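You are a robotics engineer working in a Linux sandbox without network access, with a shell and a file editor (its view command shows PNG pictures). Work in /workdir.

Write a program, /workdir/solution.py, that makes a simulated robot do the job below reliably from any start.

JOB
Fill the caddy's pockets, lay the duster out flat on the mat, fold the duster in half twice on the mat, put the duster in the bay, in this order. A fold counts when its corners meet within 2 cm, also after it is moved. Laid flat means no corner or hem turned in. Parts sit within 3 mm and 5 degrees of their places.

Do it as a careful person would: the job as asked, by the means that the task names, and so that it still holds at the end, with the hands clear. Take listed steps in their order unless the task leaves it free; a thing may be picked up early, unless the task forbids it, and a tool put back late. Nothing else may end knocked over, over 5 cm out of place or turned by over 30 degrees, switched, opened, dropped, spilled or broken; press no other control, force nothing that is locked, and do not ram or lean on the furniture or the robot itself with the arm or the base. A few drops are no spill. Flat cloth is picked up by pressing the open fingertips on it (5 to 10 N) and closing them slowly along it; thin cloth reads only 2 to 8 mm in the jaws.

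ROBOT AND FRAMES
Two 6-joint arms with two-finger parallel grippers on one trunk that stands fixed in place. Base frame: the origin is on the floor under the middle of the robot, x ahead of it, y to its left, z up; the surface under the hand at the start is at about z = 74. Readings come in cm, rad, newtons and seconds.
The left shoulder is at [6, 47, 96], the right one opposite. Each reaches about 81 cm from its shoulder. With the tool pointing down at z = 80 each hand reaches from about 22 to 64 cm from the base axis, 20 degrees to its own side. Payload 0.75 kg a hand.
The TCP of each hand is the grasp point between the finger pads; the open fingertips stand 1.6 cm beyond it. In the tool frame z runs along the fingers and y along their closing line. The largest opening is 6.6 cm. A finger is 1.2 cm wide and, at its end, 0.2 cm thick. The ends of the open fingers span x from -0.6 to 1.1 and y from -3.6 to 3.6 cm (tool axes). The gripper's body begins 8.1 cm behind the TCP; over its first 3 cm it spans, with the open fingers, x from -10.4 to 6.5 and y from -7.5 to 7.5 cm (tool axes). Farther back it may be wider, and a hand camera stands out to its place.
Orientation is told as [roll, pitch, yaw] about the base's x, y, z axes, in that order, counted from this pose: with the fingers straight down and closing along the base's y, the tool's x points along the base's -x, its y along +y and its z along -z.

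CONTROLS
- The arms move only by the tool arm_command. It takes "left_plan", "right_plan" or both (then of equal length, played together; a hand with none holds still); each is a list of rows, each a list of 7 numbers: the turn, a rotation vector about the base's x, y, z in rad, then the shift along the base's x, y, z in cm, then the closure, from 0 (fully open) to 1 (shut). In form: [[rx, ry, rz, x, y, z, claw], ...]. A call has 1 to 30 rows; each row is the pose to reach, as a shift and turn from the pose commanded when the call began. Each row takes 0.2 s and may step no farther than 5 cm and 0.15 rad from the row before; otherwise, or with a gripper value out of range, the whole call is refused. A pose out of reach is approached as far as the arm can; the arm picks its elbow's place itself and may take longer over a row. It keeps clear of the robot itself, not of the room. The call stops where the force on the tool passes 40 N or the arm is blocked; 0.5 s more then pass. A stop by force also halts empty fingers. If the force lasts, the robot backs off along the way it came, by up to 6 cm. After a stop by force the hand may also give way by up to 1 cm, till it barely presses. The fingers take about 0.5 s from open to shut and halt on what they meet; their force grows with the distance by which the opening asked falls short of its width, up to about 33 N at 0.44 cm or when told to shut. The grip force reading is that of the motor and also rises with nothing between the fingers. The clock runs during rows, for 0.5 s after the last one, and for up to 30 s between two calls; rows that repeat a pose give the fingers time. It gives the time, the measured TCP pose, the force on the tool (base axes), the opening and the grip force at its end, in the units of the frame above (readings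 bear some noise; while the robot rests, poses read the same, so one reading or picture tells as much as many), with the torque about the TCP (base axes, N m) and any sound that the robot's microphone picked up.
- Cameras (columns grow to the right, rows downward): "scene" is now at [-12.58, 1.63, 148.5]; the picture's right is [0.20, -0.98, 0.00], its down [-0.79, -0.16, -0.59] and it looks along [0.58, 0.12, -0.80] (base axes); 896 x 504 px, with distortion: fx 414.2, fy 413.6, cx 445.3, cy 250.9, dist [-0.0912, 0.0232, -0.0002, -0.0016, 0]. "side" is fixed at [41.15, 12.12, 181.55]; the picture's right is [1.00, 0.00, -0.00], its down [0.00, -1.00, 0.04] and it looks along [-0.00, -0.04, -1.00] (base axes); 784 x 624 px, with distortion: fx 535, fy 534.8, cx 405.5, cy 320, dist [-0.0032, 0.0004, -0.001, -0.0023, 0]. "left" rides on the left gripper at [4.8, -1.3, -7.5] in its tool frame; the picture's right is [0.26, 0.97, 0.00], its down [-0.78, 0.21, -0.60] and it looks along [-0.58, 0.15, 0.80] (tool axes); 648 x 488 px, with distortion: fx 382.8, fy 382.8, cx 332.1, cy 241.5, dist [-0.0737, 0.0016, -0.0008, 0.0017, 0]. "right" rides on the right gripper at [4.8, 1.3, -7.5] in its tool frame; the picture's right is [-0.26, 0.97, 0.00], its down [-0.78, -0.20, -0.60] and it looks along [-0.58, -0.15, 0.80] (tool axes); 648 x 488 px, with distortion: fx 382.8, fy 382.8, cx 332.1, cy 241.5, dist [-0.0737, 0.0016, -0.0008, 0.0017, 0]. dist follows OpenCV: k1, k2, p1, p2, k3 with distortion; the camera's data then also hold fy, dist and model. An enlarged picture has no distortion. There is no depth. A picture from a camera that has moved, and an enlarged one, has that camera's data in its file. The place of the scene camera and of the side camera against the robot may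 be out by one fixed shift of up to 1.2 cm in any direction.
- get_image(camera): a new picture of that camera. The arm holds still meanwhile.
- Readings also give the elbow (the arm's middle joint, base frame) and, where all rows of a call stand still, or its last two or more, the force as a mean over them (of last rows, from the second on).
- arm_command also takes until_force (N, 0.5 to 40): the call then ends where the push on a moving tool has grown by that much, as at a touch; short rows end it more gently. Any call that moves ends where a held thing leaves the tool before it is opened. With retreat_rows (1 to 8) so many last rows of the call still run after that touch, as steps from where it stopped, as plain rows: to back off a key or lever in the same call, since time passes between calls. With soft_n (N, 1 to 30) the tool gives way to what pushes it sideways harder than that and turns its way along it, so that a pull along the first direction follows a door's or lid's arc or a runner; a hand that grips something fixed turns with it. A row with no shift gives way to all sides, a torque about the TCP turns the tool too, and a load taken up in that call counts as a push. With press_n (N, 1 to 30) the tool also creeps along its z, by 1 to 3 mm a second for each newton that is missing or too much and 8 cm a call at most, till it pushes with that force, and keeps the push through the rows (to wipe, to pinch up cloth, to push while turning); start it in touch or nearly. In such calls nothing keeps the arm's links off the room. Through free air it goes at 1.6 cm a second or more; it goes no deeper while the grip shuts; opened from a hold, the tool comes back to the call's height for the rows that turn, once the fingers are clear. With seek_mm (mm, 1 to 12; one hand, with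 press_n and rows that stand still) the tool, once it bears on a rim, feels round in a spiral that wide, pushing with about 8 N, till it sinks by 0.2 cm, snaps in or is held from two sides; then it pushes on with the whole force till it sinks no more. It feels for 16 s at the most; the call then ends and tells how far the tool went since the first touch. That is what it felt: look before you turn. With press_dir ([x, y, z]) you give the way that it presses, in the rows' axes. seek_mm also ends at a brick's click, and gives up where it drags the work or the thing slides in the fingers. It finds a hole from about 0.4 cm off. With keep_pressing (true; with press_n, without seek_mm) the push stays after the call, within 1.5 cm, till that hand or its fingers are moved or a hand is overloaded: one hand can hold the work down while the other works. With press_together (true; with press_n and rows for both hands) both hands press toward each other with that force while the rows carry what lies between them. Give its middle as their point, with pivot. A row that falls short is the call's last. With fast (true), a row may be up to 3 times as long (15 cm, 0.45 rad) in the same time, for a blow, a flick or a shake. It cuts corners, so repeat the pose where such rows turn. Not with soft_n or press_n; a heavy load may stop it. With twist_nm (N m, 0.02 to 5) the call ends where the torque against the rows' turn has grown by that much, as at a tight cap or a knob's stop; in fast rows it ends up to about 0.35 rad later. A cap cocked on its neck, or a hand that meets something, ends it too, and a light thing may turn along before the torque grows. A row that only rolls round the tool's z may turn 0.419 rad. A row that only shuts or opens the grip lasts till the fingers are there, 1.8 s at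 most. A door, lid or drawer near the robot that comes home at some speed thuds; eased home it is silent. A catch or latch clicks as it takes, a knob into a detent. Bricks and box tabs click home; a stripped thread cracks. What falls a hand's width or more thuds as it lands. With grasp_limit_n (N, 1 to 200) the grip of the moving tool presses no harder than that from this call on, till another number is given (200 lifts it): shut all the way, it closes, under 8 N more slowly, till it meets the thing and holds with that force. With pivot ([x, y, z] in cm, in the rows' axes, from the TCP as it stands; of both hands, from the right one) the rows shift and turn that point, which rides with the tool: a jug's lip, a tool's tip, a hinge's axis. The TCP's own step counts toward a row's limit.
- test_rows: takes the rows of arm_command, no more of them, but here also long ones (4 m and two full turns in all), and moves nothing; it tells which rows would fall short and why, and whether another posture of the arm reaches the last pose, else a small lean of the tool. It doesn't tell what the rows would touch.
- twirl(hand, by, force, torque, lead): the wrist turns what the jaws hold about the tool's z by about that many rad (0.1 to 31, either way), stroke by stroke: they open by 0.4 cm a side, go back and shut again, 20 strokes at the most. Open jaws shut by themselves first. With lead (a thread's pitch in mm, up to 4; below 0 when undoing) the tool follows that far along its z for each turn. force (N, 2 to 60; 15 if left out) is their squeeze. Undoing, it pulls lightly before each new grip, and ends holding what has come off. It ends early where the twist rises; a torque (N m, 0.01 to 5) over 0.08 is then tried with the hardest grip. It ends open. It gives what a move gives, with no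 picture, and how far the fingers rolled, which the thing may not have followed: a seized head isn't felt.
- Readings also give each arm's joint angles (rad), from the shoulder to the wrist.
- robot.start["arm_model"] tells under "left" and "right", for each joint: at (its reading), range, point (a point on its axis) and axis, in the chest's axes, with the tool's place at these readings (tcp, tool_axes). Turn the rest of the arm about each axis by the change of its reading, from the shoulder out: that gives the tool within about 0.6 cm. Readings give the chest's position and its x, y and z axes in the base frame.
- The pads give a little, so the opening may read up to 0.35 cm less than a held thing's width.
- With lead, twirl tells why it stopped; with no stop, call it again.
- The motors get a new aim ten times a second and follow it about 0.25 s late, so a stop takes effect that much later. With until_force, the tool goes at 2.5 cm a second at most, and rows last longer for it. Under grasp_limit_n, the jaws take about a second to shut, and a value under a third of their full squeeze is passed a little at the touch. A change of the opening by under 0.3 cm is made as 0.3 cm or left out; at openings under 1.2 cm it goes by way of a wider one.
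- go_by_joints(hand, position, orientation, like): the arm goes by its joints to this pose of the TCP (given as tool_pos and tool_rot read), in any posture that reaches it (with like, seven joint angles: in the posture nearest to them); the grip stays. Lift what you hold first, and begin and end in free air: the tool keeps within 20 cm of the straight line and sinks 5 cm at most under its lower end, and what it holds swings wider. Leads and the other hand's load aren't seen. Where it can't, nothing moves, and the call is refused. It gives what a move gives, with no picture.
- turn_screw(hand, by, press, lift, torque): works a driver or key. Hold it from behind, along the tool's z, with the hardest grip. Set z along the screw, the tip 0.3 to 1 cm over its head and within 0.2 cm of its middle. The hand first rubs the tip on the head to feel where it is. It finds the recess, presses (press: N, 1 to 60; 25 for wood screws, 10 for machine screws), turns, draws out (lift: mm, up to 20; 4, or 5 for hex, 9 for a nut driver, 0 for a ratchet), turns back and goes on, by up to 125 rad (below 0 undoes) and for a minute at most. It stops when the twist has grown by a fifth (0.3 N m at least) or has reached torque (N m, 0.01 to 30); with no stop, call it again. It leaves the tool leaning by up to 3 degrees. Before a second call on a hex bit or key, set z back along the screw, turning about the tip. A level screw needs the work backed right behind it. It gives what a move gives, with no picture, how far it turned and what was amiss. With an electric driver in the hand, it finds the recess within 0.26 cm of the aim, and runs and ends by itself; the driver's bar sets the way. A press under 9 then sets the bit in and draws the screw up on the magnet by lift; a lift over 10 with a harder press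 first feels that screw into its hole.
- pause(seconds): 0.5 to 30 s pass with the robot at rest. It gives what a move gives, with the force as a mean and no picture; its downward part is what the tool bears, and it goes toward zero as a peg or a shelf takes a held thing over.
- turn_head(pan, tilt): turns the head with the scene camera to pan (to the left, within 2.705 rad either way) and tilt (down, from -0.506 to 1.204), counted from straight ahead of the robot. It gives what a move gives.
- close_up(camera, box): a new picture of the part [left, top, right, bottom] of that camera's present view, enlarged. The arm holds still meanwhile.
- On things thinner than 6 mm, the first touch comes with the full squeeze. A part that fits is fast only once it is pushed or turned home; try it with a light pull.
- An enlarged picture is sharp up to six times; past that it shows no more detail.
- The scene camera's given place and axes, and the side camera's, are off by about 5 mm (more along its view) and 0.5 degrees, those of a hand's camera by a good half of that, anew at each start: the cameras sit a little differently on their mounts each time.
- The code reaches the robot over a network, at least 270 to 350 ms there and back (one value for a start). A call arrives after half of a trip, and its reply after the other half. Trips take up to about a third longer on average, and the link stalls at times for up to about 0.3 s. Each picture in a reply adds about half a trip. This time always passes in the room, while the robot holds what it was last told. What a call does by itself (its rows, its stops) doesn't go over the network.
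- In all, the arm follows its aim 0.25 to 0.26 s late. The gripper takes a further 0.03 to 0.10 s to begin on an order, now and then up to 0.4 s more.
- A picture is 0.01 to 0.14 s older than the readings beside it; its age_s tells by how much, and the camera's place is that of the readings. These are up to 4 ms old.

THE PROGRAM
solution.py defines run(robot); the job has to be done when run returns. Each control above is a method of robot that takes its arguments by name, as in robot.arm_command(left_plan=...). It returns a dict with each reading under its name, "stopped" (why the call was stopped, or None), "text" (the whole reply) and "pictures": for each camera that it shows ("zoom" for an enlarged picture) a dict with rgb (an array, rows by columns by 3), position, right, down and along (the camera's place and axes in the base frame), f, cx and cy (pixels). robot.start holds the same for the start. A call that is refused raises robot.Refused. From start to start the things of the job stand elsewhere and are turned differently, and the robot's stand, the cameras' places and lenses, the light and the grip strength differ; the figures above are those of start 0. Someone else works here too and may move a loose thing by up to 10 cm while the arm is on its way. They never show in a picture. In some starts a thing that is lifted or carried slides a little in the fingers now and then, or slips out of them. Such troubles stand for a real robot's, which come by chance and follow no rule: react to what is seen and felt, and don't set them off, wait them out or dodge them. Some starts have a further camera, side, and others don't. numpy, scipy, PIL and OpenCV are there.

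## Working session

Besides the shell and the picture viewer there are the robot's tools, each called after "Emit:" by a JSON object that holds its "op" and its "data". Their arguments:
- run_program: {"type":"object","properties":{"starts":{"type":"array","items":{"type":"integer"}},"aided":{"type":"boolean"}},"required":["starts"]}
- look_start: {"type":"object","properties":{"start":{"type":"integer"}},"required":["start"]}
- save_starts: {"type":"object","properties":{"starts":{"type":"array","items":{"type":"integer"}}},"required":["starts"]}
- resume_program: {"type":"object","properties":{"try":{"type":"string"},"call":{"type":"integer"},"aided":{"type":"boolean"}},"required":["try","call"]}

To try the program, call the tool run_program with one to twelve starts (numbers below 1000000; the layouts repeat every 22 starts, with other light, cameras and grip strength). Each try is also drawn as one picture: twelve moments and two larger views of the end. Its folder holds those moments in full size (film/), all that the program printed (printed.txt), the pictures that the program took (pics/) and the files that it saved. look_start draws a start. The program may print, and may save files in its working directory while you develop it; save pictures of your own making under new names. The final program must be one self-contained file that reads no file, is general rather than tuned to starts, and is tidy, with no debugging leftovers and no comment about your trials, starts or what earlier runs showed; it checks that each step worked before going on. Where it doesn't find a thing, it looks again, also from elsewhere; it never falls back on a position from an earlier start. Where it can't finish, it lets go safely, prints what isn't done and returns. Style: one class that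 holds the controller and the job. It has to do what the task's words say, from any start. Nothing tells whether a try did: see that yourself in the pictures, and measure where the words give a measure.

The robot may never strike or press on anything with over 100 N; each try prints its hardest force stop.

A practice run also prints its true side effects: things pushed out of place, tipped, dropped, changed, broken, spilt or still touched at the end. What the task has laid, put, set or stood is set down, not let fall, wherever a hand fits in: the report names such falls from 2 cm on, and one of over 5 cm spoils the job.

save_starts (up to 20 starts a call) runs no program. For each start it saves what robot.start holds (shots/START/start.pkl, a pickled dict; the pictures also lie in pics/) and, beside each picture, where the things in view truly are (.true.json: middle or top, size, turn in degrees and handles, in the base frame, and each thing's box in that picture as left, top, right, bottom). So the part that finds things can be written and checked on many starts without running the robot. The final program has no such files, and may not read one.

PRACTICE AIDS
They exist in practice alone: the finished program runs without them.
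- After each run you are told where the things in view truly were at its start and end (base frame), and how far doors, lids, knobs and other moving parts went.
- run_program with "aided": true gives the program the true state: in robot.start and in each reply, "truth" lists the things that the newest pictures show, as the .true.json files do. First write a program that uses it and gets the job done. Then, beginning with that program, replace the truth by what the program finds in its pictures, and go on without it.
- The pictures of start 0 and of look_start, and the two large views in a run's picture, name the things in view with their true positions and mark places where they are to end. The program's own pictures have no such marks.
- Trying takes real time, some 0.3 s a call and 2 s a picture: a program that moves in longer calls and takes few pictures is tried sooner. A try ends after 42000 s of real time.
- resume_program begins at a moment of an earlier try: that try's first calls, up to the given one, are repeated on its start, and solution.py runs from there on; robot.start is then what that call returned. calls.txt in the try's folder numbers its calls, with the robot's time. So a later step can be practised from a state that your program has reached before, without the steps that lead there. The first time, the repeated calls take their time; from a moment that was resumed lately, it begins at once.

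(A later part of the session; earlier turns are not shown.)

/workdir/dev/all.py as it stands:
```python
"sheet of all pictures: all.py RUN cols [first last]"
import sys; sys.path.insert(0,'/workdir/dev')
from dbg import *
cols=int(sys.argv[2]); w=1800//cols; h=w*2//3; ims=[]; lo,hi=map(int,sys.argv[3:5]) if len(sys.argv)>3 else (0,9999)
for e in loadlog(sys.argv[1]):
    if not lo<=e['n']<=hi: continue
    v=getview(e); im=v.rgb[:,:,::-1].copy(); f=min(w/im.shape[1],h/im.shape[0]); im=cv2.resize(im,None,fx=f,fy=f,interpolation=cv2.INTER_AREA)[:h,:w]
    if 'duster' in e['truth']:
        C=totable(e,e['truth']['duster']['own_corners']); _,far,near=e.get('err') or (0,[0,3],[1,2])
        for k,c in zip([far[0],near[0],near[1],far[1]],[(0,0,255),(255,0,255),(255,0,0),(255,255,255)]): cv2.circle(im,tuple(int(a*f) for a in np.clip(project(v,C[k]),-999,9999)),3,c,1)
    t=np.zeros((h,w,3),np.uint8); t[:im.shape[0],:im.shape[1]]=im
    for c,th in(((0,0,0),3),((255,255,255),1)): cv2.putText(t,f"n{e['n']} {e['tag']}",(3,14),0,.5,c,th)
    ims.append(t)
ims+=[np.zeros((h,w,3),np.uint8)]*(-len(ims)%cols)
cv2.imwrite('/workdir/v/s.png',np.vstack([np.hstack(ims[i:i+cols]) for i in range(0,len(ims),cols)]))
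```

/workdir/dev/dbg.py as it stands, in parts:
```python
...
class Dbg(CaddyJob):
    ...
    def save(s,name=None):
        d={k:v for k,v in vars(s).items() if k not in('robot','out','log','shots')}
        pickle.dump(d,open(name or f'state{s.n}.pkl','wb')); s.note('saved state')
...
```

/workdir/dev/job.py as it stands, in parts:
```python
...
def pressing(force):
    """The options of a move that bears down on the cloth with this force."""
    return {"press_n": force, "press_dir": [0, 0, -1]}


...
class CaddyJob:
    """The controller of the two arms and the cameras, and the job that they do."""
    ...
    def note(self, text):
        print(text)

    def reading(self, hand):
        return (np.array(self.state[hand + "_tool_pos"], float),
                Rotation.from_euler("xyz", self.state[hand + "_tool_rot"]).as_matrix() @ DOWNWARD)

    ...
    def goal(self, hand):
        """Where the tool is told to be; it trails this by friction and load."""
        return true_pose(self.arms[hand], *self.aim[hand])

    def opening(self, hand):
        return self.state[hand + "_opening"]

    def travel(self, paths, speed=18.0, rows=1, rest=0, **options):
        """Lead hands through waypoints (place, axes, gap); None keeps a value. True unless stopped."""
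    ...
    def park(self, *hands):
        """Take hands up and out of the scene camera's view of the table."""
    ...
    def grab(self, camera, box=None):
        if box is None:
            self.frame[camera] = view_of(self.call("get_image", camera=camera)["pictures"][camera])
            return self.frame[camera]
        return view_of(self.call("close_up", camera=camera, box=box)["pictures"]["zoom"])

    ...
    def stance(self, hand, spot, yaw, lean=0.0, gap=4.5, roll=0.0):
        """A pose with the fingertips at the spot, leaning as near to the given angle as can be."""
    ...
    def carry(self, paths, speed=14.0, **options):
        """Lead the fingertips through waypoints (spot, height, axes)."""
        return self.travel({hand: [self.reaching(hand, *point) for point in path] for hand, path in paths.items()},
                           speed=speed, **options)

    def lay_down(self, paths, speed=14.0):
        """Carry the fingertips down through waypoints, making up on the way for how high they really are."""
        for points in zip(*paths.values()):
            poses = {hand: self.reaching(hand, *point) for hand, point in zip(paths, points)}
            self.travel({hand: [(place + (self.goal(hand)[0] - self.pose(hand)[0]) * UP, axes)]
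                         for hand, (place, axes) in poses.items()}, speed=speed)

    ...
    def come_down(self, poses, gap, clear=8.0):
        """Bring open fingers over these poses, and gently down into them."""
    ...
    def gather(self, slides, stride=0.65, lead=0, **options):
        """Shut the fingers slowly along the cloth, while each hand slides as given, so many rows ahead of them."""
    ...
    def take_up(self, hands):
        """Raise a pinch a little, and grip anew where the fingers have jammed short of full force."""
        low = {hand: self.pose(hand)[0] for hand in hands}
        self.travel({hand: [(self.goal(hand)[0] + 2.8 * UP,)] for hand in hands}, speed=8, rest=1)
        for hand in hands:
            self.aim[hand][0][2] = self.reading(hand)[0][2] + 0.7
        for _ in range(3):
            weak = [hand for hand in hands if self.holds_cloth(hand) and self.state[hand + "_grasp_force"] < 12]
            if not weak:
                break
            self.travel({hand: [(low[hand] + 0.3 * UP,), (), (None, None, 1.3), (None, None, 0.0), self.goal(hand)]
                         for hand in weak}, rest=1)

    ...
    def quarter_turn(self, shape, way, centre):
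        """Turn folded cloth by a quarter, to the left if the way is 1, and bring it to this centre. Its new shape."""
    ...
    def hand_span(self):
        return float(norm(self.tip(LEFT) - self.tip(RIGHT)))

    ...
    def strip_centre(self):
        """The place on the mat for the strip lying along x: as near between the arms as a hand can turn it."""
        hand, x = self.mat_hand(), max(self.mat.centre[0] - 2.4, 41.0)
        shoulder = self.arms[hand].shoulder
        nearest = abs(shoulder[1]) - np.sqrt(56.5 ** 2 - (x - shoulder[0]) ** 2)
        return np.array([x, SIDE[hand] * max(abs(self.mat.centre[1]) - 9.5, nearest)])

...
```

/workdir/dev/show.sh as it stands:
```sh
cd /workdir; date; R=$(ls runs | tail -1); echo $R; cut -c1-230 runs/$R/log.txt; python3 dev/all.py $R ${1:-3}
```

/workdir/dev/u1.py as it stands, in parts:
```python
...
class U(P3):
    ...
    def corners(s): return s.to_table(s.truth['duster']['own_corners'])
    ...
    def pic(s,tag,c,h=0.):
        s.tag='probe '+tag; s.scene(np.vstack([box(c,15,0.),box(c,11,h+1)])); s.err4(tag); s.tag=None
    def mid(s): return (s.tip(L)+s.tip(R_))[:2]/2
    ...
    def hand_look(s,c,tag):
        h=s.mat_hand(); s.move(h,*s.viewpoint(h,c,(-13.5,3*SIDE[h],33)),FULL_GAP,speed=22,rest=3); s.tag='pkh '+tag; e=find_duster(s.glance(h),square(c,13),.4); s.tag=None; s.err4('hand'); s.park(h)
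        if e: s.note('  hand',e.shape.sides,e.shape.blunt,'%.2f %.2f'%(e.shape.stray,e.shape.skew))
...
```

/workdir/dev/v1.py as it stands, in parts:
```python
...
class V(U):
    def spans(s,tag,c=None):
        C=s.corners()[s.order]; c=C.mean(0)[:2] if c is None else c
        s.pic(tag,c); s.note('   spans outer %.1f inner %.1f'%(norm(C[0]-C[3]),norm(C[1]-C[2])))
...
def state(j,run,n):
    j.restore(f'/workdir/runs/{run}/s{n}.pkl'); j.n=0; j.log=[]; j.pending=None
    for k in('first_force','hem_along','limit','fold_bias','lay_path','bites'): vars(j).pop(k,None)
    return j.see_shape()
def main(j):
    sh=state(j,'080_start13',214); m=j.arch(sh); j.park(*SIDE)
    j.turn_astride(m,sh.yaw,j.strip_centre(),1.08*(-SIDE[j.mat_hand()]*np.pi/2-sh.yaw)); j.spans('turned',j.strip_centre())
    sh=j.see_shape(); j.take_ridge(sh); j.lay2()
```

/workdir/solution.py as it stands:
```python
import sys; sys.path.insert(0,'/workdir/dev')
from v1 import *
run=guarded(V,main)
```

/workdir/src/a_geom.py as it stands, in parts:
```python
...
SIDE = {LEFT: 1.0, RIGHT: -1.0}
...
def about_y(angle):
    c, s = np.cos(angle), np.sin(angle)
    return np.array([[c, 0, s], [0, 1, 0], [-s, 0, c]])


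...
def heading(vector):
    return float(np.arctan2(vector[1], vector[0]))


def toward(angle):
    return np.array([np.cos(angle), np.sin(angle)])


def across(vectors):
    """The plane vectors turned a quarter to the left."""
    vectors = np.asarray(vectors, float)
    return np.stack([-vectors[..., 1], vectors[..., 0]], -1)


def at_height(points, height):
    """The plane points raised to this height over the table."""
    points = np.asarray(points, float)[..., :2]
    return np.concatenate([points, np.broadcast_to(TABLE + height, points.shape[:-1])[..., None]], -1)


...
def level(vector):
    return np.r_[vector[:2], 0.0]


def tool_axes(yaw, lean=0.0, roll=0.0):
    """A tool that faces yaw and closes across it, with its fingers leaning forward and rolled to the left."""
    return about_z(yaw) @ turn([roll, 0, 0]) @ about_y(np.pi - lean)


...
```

View /workdir/v/s.png

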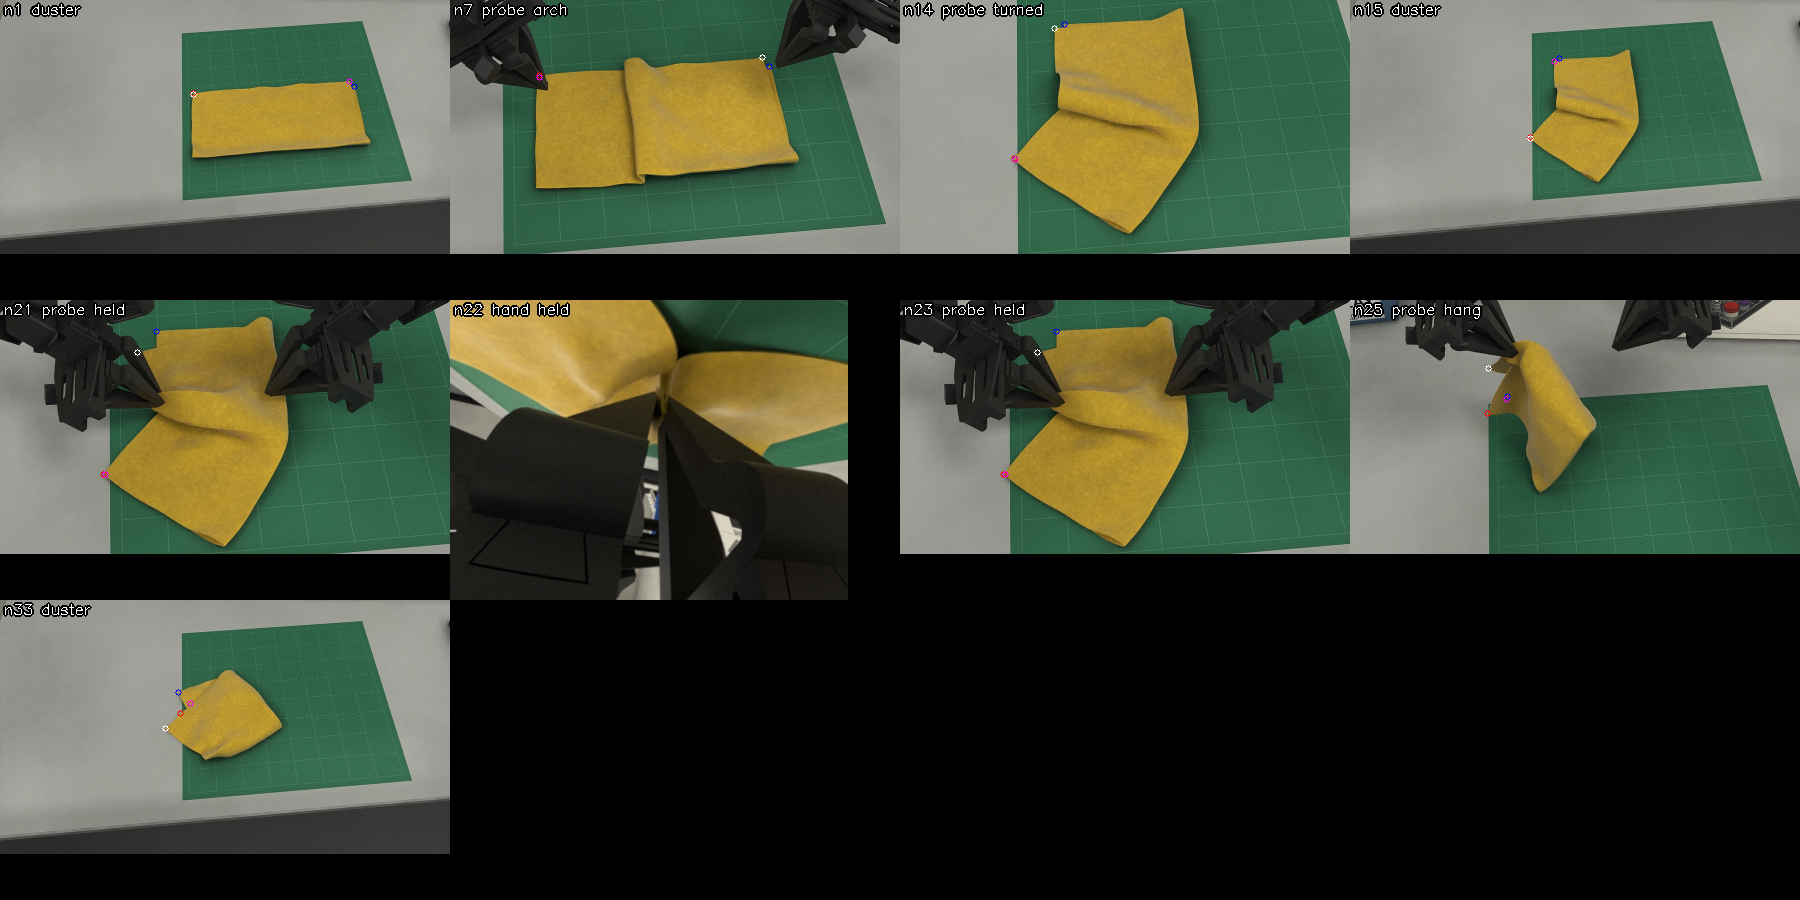

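```bash
cd /workdir; grep -n "def tool_axes" -A8 src/a_geom.py; grep -n "def body" -A16 src/a_geom.py; grep -n "def tip_offset" -A8 src/a_geom.py; cat > dev/v2.py <<'E'
from v1 import *
class V2(V):
    def swivel(s,*a): CaddyJob.swivel(s,*a)
    def clasp(s,h,edge,yaw,pin=2.8,gap=4.1):
        inward=-SIDE[h]*across(toward(yaw))
        pose=s.stance(h,at_height(edge+(pin-gap/2)*inward,.4),yaw,gap=gap,roll=-.05*SIDE[h])
        s.come_down({h:pose},gap,5.); s.gather({h:level(gap/2*inward)},.5,1,**pressing(3))
        s.note('  clasped',s.tip(h),s.opening(h),s.state[h+'_grasp_force'],'meant',edge+pin*inward)
        s.aim[h]=s.reading(h)
        s.lay_down({h:[(s.tip(h)[:2],1.,tool_axes(yaw,0.,-r*SIDE[h])) for r in(.35,.75)]},8)
        s.note('  rolled',s.tip(h),s.opening(h),s.state[h+'_grasp_force'])
    def sides(s,c,z,width,tip=0.,yaw=0.,roll=.75):
        return {h:[(c+SIDE[h]*width/2*across(toward(yaw)),z,about_y(-tip)@tool_axes(yaw,0.,-roll*SIDE[h]))] for h in SIDE}
def main(j):
    sh=state(j,'080_start13',214); sh=j.quarter_turn(sh,1,j.strip_centre()); j.save('sw.pkl')
    ends={L:sh.corners[:2].mean(0),R_:sh.corners[2:].mean(0)}; yaw=heading(ends[L]-ends[R_])-np.pi/2; c=sh.corners.mean(0)
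    j.spans('turned'); j.clasp(L,ends[L],yaw,3.); j.spans('one'); j.clasp(R_,ends[R_],yaw,2.6); j.spans('two')
    w=j.hand_span()+1.; top=np.array([53.,-3.]); m=j.mid()
    for p in(.3,.6,1.): j.carry(j.sides(m+p*p*(top-m),15.5*p,w,yaw=yaw*(1-p)),speed=10,rest=3*(p==1))
    j.pic('hang',top,12.); j.note('   H',j.tip(R_)[2]-j.corners()[j.order,2],j.hand_span(),j.opening(L),j.opening(R_)); H=j.tip(R_)[2]-j.corners()[:,2].mean()
    j.tag='hand hang'; j.grab(L); j.tag=None
    for x,z,t in((52,H-.3,.1),(45,H-2.4,.3),(37.5,2.,.3),(34,1.5,.3)): j.lay_down(j.sides(np.array([x,-3.]),z,w,t),10)
    j.pic('down',[40,-3])
    j.travel({h:[(None,None,1.6),(),(j.goal(h)[0]+[0,4*SIDE[h],1.],),(j.goal(h)[0]+[0,6*SIDE[h],7.],)] for h in SIDE},speed=9); j.park(*SIDE)
    j.pic('free',[40,-3]); j.hand_look(np.array([41.,-3]),'free')
E
sed -i 's/v1/v2/; s/guarded(V,/guarded(V2,/' solution.py; python3 -c "import solution"
```

```text
94:def tool_axes(yaw, lean=0.0, roll=0.0):
95-    """A tool that faces yaw and closes across it, with its fingers leaning forward and rolled to the left."""
96-    return about_z(yaw) @ turn([roll, 0, 0]) @ about_y(np.pi - lean)
97-
98-
99-# ---------------------------------------------------------------- kinematics
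100-
101-def arm_shape(model, chest, side):
102-    """Link lengths of an arm, with room for the errors that the calibration finds."""
197:def body(place, axes, gap):
198-    return place + hull_of(gap) @ axes.T
199-
200-
201-def tip_offset(axes):
202-    """From the TCP to the point midway between the fingertips' lowest edges."""
203-    return axes @ (TIP + [0.6 * np.clip(-axes[2, 0] / 0.2, -1, 1), 0, 0])
204-
205-
206-def tip_pose(spot, axes):
207-    return spot - tip_offset(axes), axes
208-
209-
210-# ---------------------------------------------------------------- cameras
211-
212-def view_of(picture):
213-    u, _, vt = np.linalg.svd(np.stack([picture["right"], picture["down"], picture["along"]], 1))
201:def tip_offset(axes):
202-    """From the TCP to the point midway between the fingertips' lowest edges."""
203-    return axes @ (TIP + [0.6 * np.clip(-axes[2, 0] / 0.2, -1, 1), 0, 0])
204-
205-
206-def tip_pose(spot, axes):
207-    return spot - tip_offset(axes), axes
208-
209-
```

Emit:
{"op": "resume_program", "data": {"try": "080_start13", "call": 214, "aided": true}}

```text
start 13: the program ran to its end; ended at 536 s after 46 calls; force stops 0; side effects: none; picture: runs/082_start13/film.png
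truly, at the start (base frame, cm): lens cleaner bottle middle [37.5, -38.2, 78.8], turned -21.0 degrees; pocket line tester middle [43.2, -41.3, 77.4], turned -94.0 degrees; pocket torch middle [62.9, -43.1, 77.8], turned -32.0 degrees; fuse case middle [31.1, -31.7, 75.8], turned 34.0 degrees; spare lock relay middle [45.8, -33.5, 75.9], turned 110.0 degrees; spare push switch middle [60.8, -34.4, 75.8], turned -40.0 degrees; small screw pot middle [27.8, -39.3, 76.0], turned -7.0 degrees; duster middle [50.4, 15.9, 75.9], its own corners [[53.9, 23.5, 74.1], [53.9, 15.9, 74.1], [42.9, 4.3, 74.1], [55.6, 15.5, 74.6]], 24% lying open; mat top [44.6, -11.0, 74.0], turned -90.0 degrees; bay top [50.6, -57.5, 74.4], turned -90.0 degrees; service caddy middle [43.8, -57.5, 75.2], turned -90.0 degrees
truly, at the end (base frame, cm): lens cleaner bottle middle [37.6, -50.8, 79.2], turned -21.0 degrees; pocket line tester middle [37.6, -57.6, 77.8], turned -90.0 degrees; pocket torch middle [37.6, -64.4, 78.2], turned -137.0 degrees; fuse case middle [31.0, -50.1, 76.2], turned -91.0 degrees; spare lock relay middle [31.0, -55.4, 76.3], turned 90.0 degrees; spare push switch middle [30.9, -59.9, 76.2], turned 50.0 degrees; small screw pot middle [30.9, -64.9, 76.4], turned -82.0 degrees; duster middle [40.3, -5.0, 75.2], its own corners [[44.2, 3.7, 74.1], [46.5, 1.3, 76.3], [50.9, -7.1, 74.1], [41.2, -11.2, 74.4]], 31% lying open; mat top [44.6, -11.0, 74.0], turned -90.0 degrees; bay top [50.6, -57.5, 74.4], turned -90.0 degrees; service caddy middle [43.8, -57.5, 75.2], turned -90.0 degrees
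```

```bash
cd /workdir; sh dev/show.sh 4 | grep -v "^$" | cut -d']' -f2- | cut -c1-170
```

```text
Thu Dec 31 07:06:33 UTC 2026
082_start13
 LOOK 0.49 at [-4.1   1.82] [14.01 29.86 14.11 30.13] 0 [0.59 0.26 0.15 0.79] 0.64 0.03 true 0.49 top 1.9 [29.0, 1.3, 29.6, 0.2, 29.7, 28.9]
   at r e=[0.11 0.22 0.24] lean=0 F=2.0
 LOOK 0.50 at [-1.72  7.74] [29.24 14.56 29.85 14.34] -36 [0.57 0.43 0.71 0.19] 1.25 0.05 true 0.52 top 1.9 [28.2, 1.3, 29.0, 0.2, 29.0, 28.2]
   at r e=[0.04 0.08 0.04] lean=0 F=1.7
 LOOK 0.51 at [-1.81  8.05] [29.37 14.88 29.61 14.76] -7 [0.56 0.36 0.72 0.09] 1.42 0.03 true 0.51 top 1.9 [28.4, 1.2, 29.1, 0.2, 29.1, 28.4]
 ERR turned max 29.1 top 1.9 [ 0.  -0.1] [28.73 -4.51] [28.22 -3.41]
    spans outer 28.4 inner 29.1
   at l e=[ 0.08 -0.22  0.22] lean=-1 F=2.2
    STOPPED stopped in row 10 (left hand): the held thing left the tool; the commanded pose is now the measured one
   clasped [43.33  1.6  74.18] 0.24 28.3 meant [42.77  1.03]
   rolled [42.94  1.75 74.68] 0.24 27.4
 ERR one max 27.6 top 3.1 [-0.6 -0.7] [26.92 -3.32] [24.31 -0.84]
    spans outer 24.3 inner 27.6
   at r e=[0.02 0.03 0.02] lean=-1 F=1.1
   clasped [41.65 -8.34 73.98] 0.19 28.1 meant [41.49 -8.1 ]
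   rolled [41.04 -8.23 74.65] 0.19 27.8
 ERR two max 28.2 top 3.2 [-0.6 -0.6] [27.42 -3.62] [24.61 -0.83]
    spans outer 24.6 inner 28.2
 ERR hang max 22.5 top 17.2 [ -2.2  -15.02] [ 6.14 -6.46] [9.59 2.16]
    H [10.97 14.87 14.87  6.47] 10.178738852643058 0.24 0.19
 ERR down max 14.7 top 4.9 [ -1.8  -14.61] [ 7.67 -9.75] [ 2.61 -2.08]
 ERR free max 15.2 top 4.8 [ -2.9  -14.92] [  6.77 -10.75] [ 2.32 -2.38]
 ERR hand max 15.2 top 4.8 [ -2.9  -14.92] [  6.77 -10.75] [ 2.32 -2.38]
   hand [13.32 19.9  17.66 20.29] [0.29 2.06 2.93 3.34] 2.25 0.48
```

View /workdir/v/s.png

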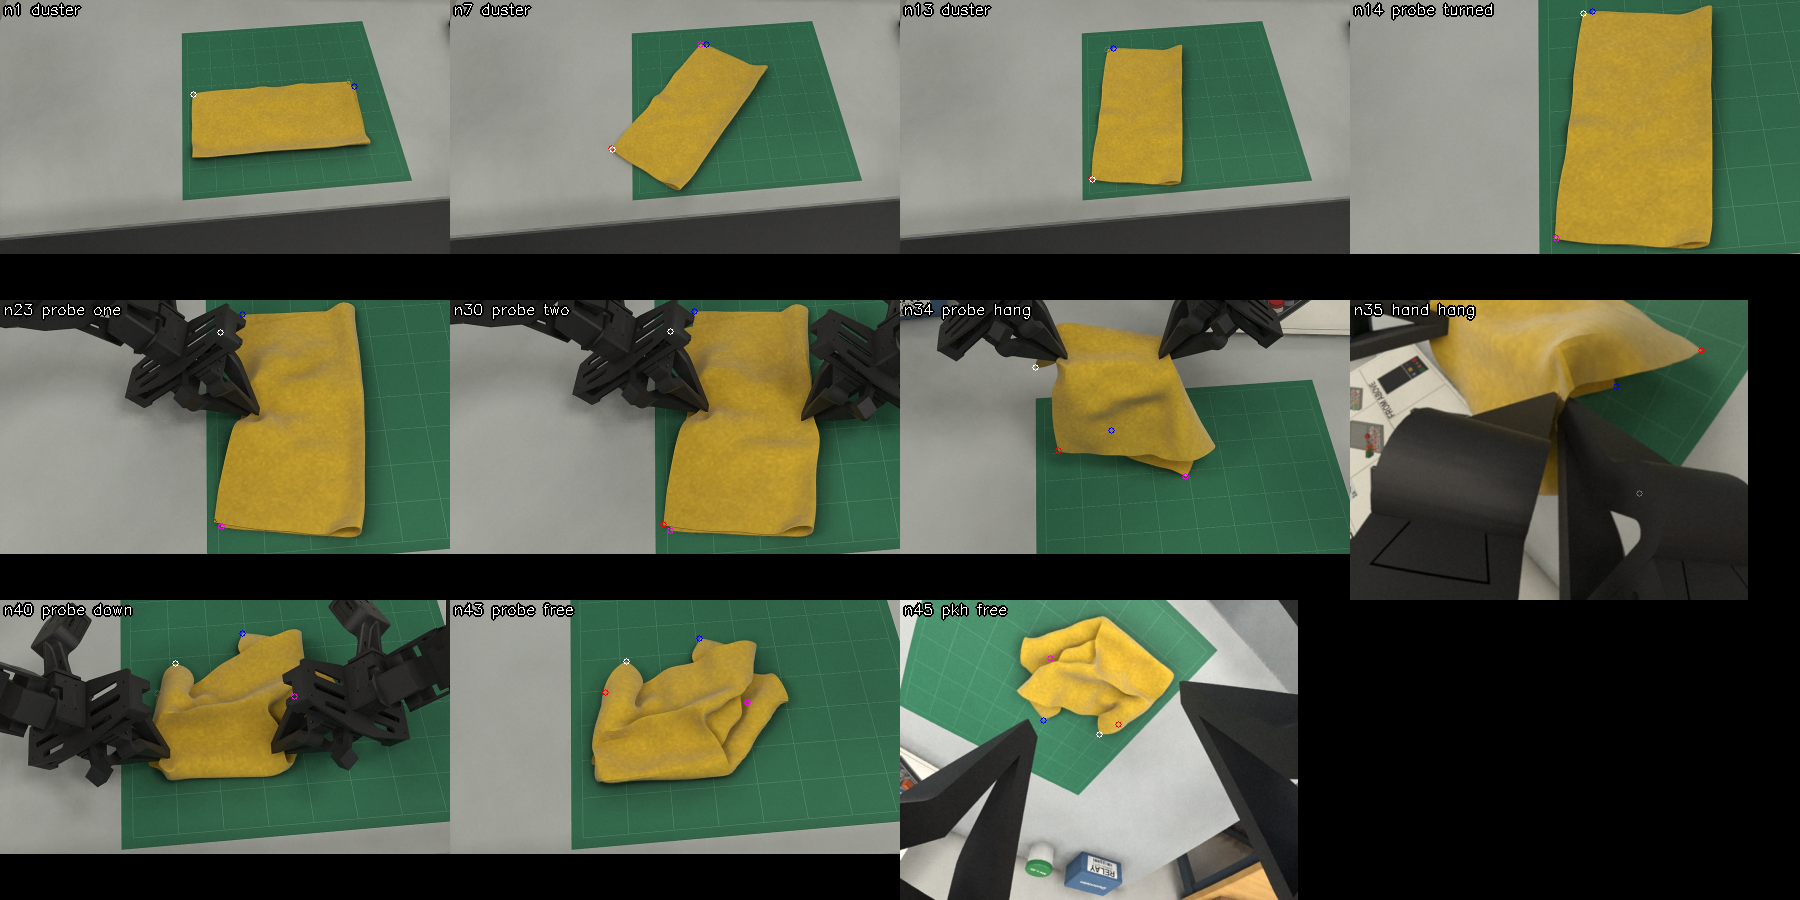

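```bash
cd /workdir; ls; wc -l src/*.py dev/*.py; cat solution.py; ls runs | tail -20
```

```text
cache
dev
pics
runs
shots
solution.py
src
start0
v
   397 src/a_geom.py
   190 src/b_cloth.py
   322 src/c_parts.py
   202 src/d_ctrl.py
   295 src/e_caddy.py
   619 src/f_duster.py
    15 dev/all.py
   140 dev/b_044.py
     3 dev/build.py
    15 dev/byv.py
    40 dev/cl.py
   130 dev/cl2.py
    32 dev/cl3.py
    12 dev/corner.py
    12 dev/crep.py
    82 dev/dbg.py
    15 dev/ear.py
    14 dev/f1tab.py
   459 dev/f_044.py
   513 dev/f_052.py
   547 dev/f_078.py
   311 dev/f_old.py
    26 dev/fake.py
    24 dev/full.py
  2025 dev/job.py
  1811 dev/job_050.py
  1906 dev/job_052.py
     7 dev/last.py
   111 dev/lib.py
    15 dev/mk.py
    10 dev/multi.py
    23 dev/pa.py
     8 dev/pick.py
    14 dev/ps.py
    27 dev/pv.py
    27 dev/q1.py
    28 dev/q10.py
    13 dev/q11.py
    25 dev/q2.py
    17 dev/q3.py
    30 dev/q4.py
    33 dev/q5.py
    18 dev/q6.py
    19 dev/q7.py
    15 dev/q8.py
    14 dev/q9.py
    78 dev/r1.py
    29 dev/r10.py
    40 dev/r2.py
    41 dev/r3.py
    39 dev/r4.py
    24 dev/r5.py
    17 dev/r6.py
    23 dev/r7.py
    36 dev/r8.py
    20 dev/r9.py
    17 dev/rep.py
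    17 dev/sel.py
    17 dev/sf.py
    15 dev/sheet.py
    10 dev/st2.py
    24 dev/states.py
    10 dev/t1.py
    10 dev/t10.py
     9 dev/t11.py
    13 dev/t12.py
    13 dev/t13.py
    12 dev/t14.py
    13 dev/t15.py
    18 dev/t16.py
     3 dev/t17.py
    14 dev/t18.py
    14 dev/t19.py
    10 dev/t2.py
     9 dev/t20.py
    12 dev/t21.py
    31 dev/t22.py
    16 dev/t23.py
     9 dev/t24.py
    10 dev/t25.py
    11 dev/t26.py
    24 dev/t27.py
    13 dev/t28.py
    17 dev/t29.py
    19 dev/t3.py
     8 dev/t30.py
    18 dev/t31.py
    11 dev/t32.py
     8 dev/t4.py
     8 dev/t5.py
     7 dev/t6.py
     5 dev/t7.py
    18 dev/t8.py
    16 dev/t9.py
    43 dev/tipdata.py
    79 dev/u1.py
    38 dev/v1.py
    25 dev/v2.py
    77 dev/vis0.py
    93 dev/x1.py
   134 dev/x2.py
   107 dev/x3.py
   205 dev/x4.py
    10 dev/y1.py
    87 dev/z1.py
    70 dev/z2.py
    41 dev/z3.py
    38 dev/z4.py
 12514 total
import sys; sys.path.insert(0,'/workdir/dev')
from v2 import *
run=guarded(V2,main)
074_start9
075_start9
076_start9
077_start9
078_start9
079_start9
080_start0
080_start1
080_start10
080_start13
080_start14
080_start16
080_start3
080_start5
080_start6
080_start7
080_start8
080_start9
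081_start13
082_start13
```

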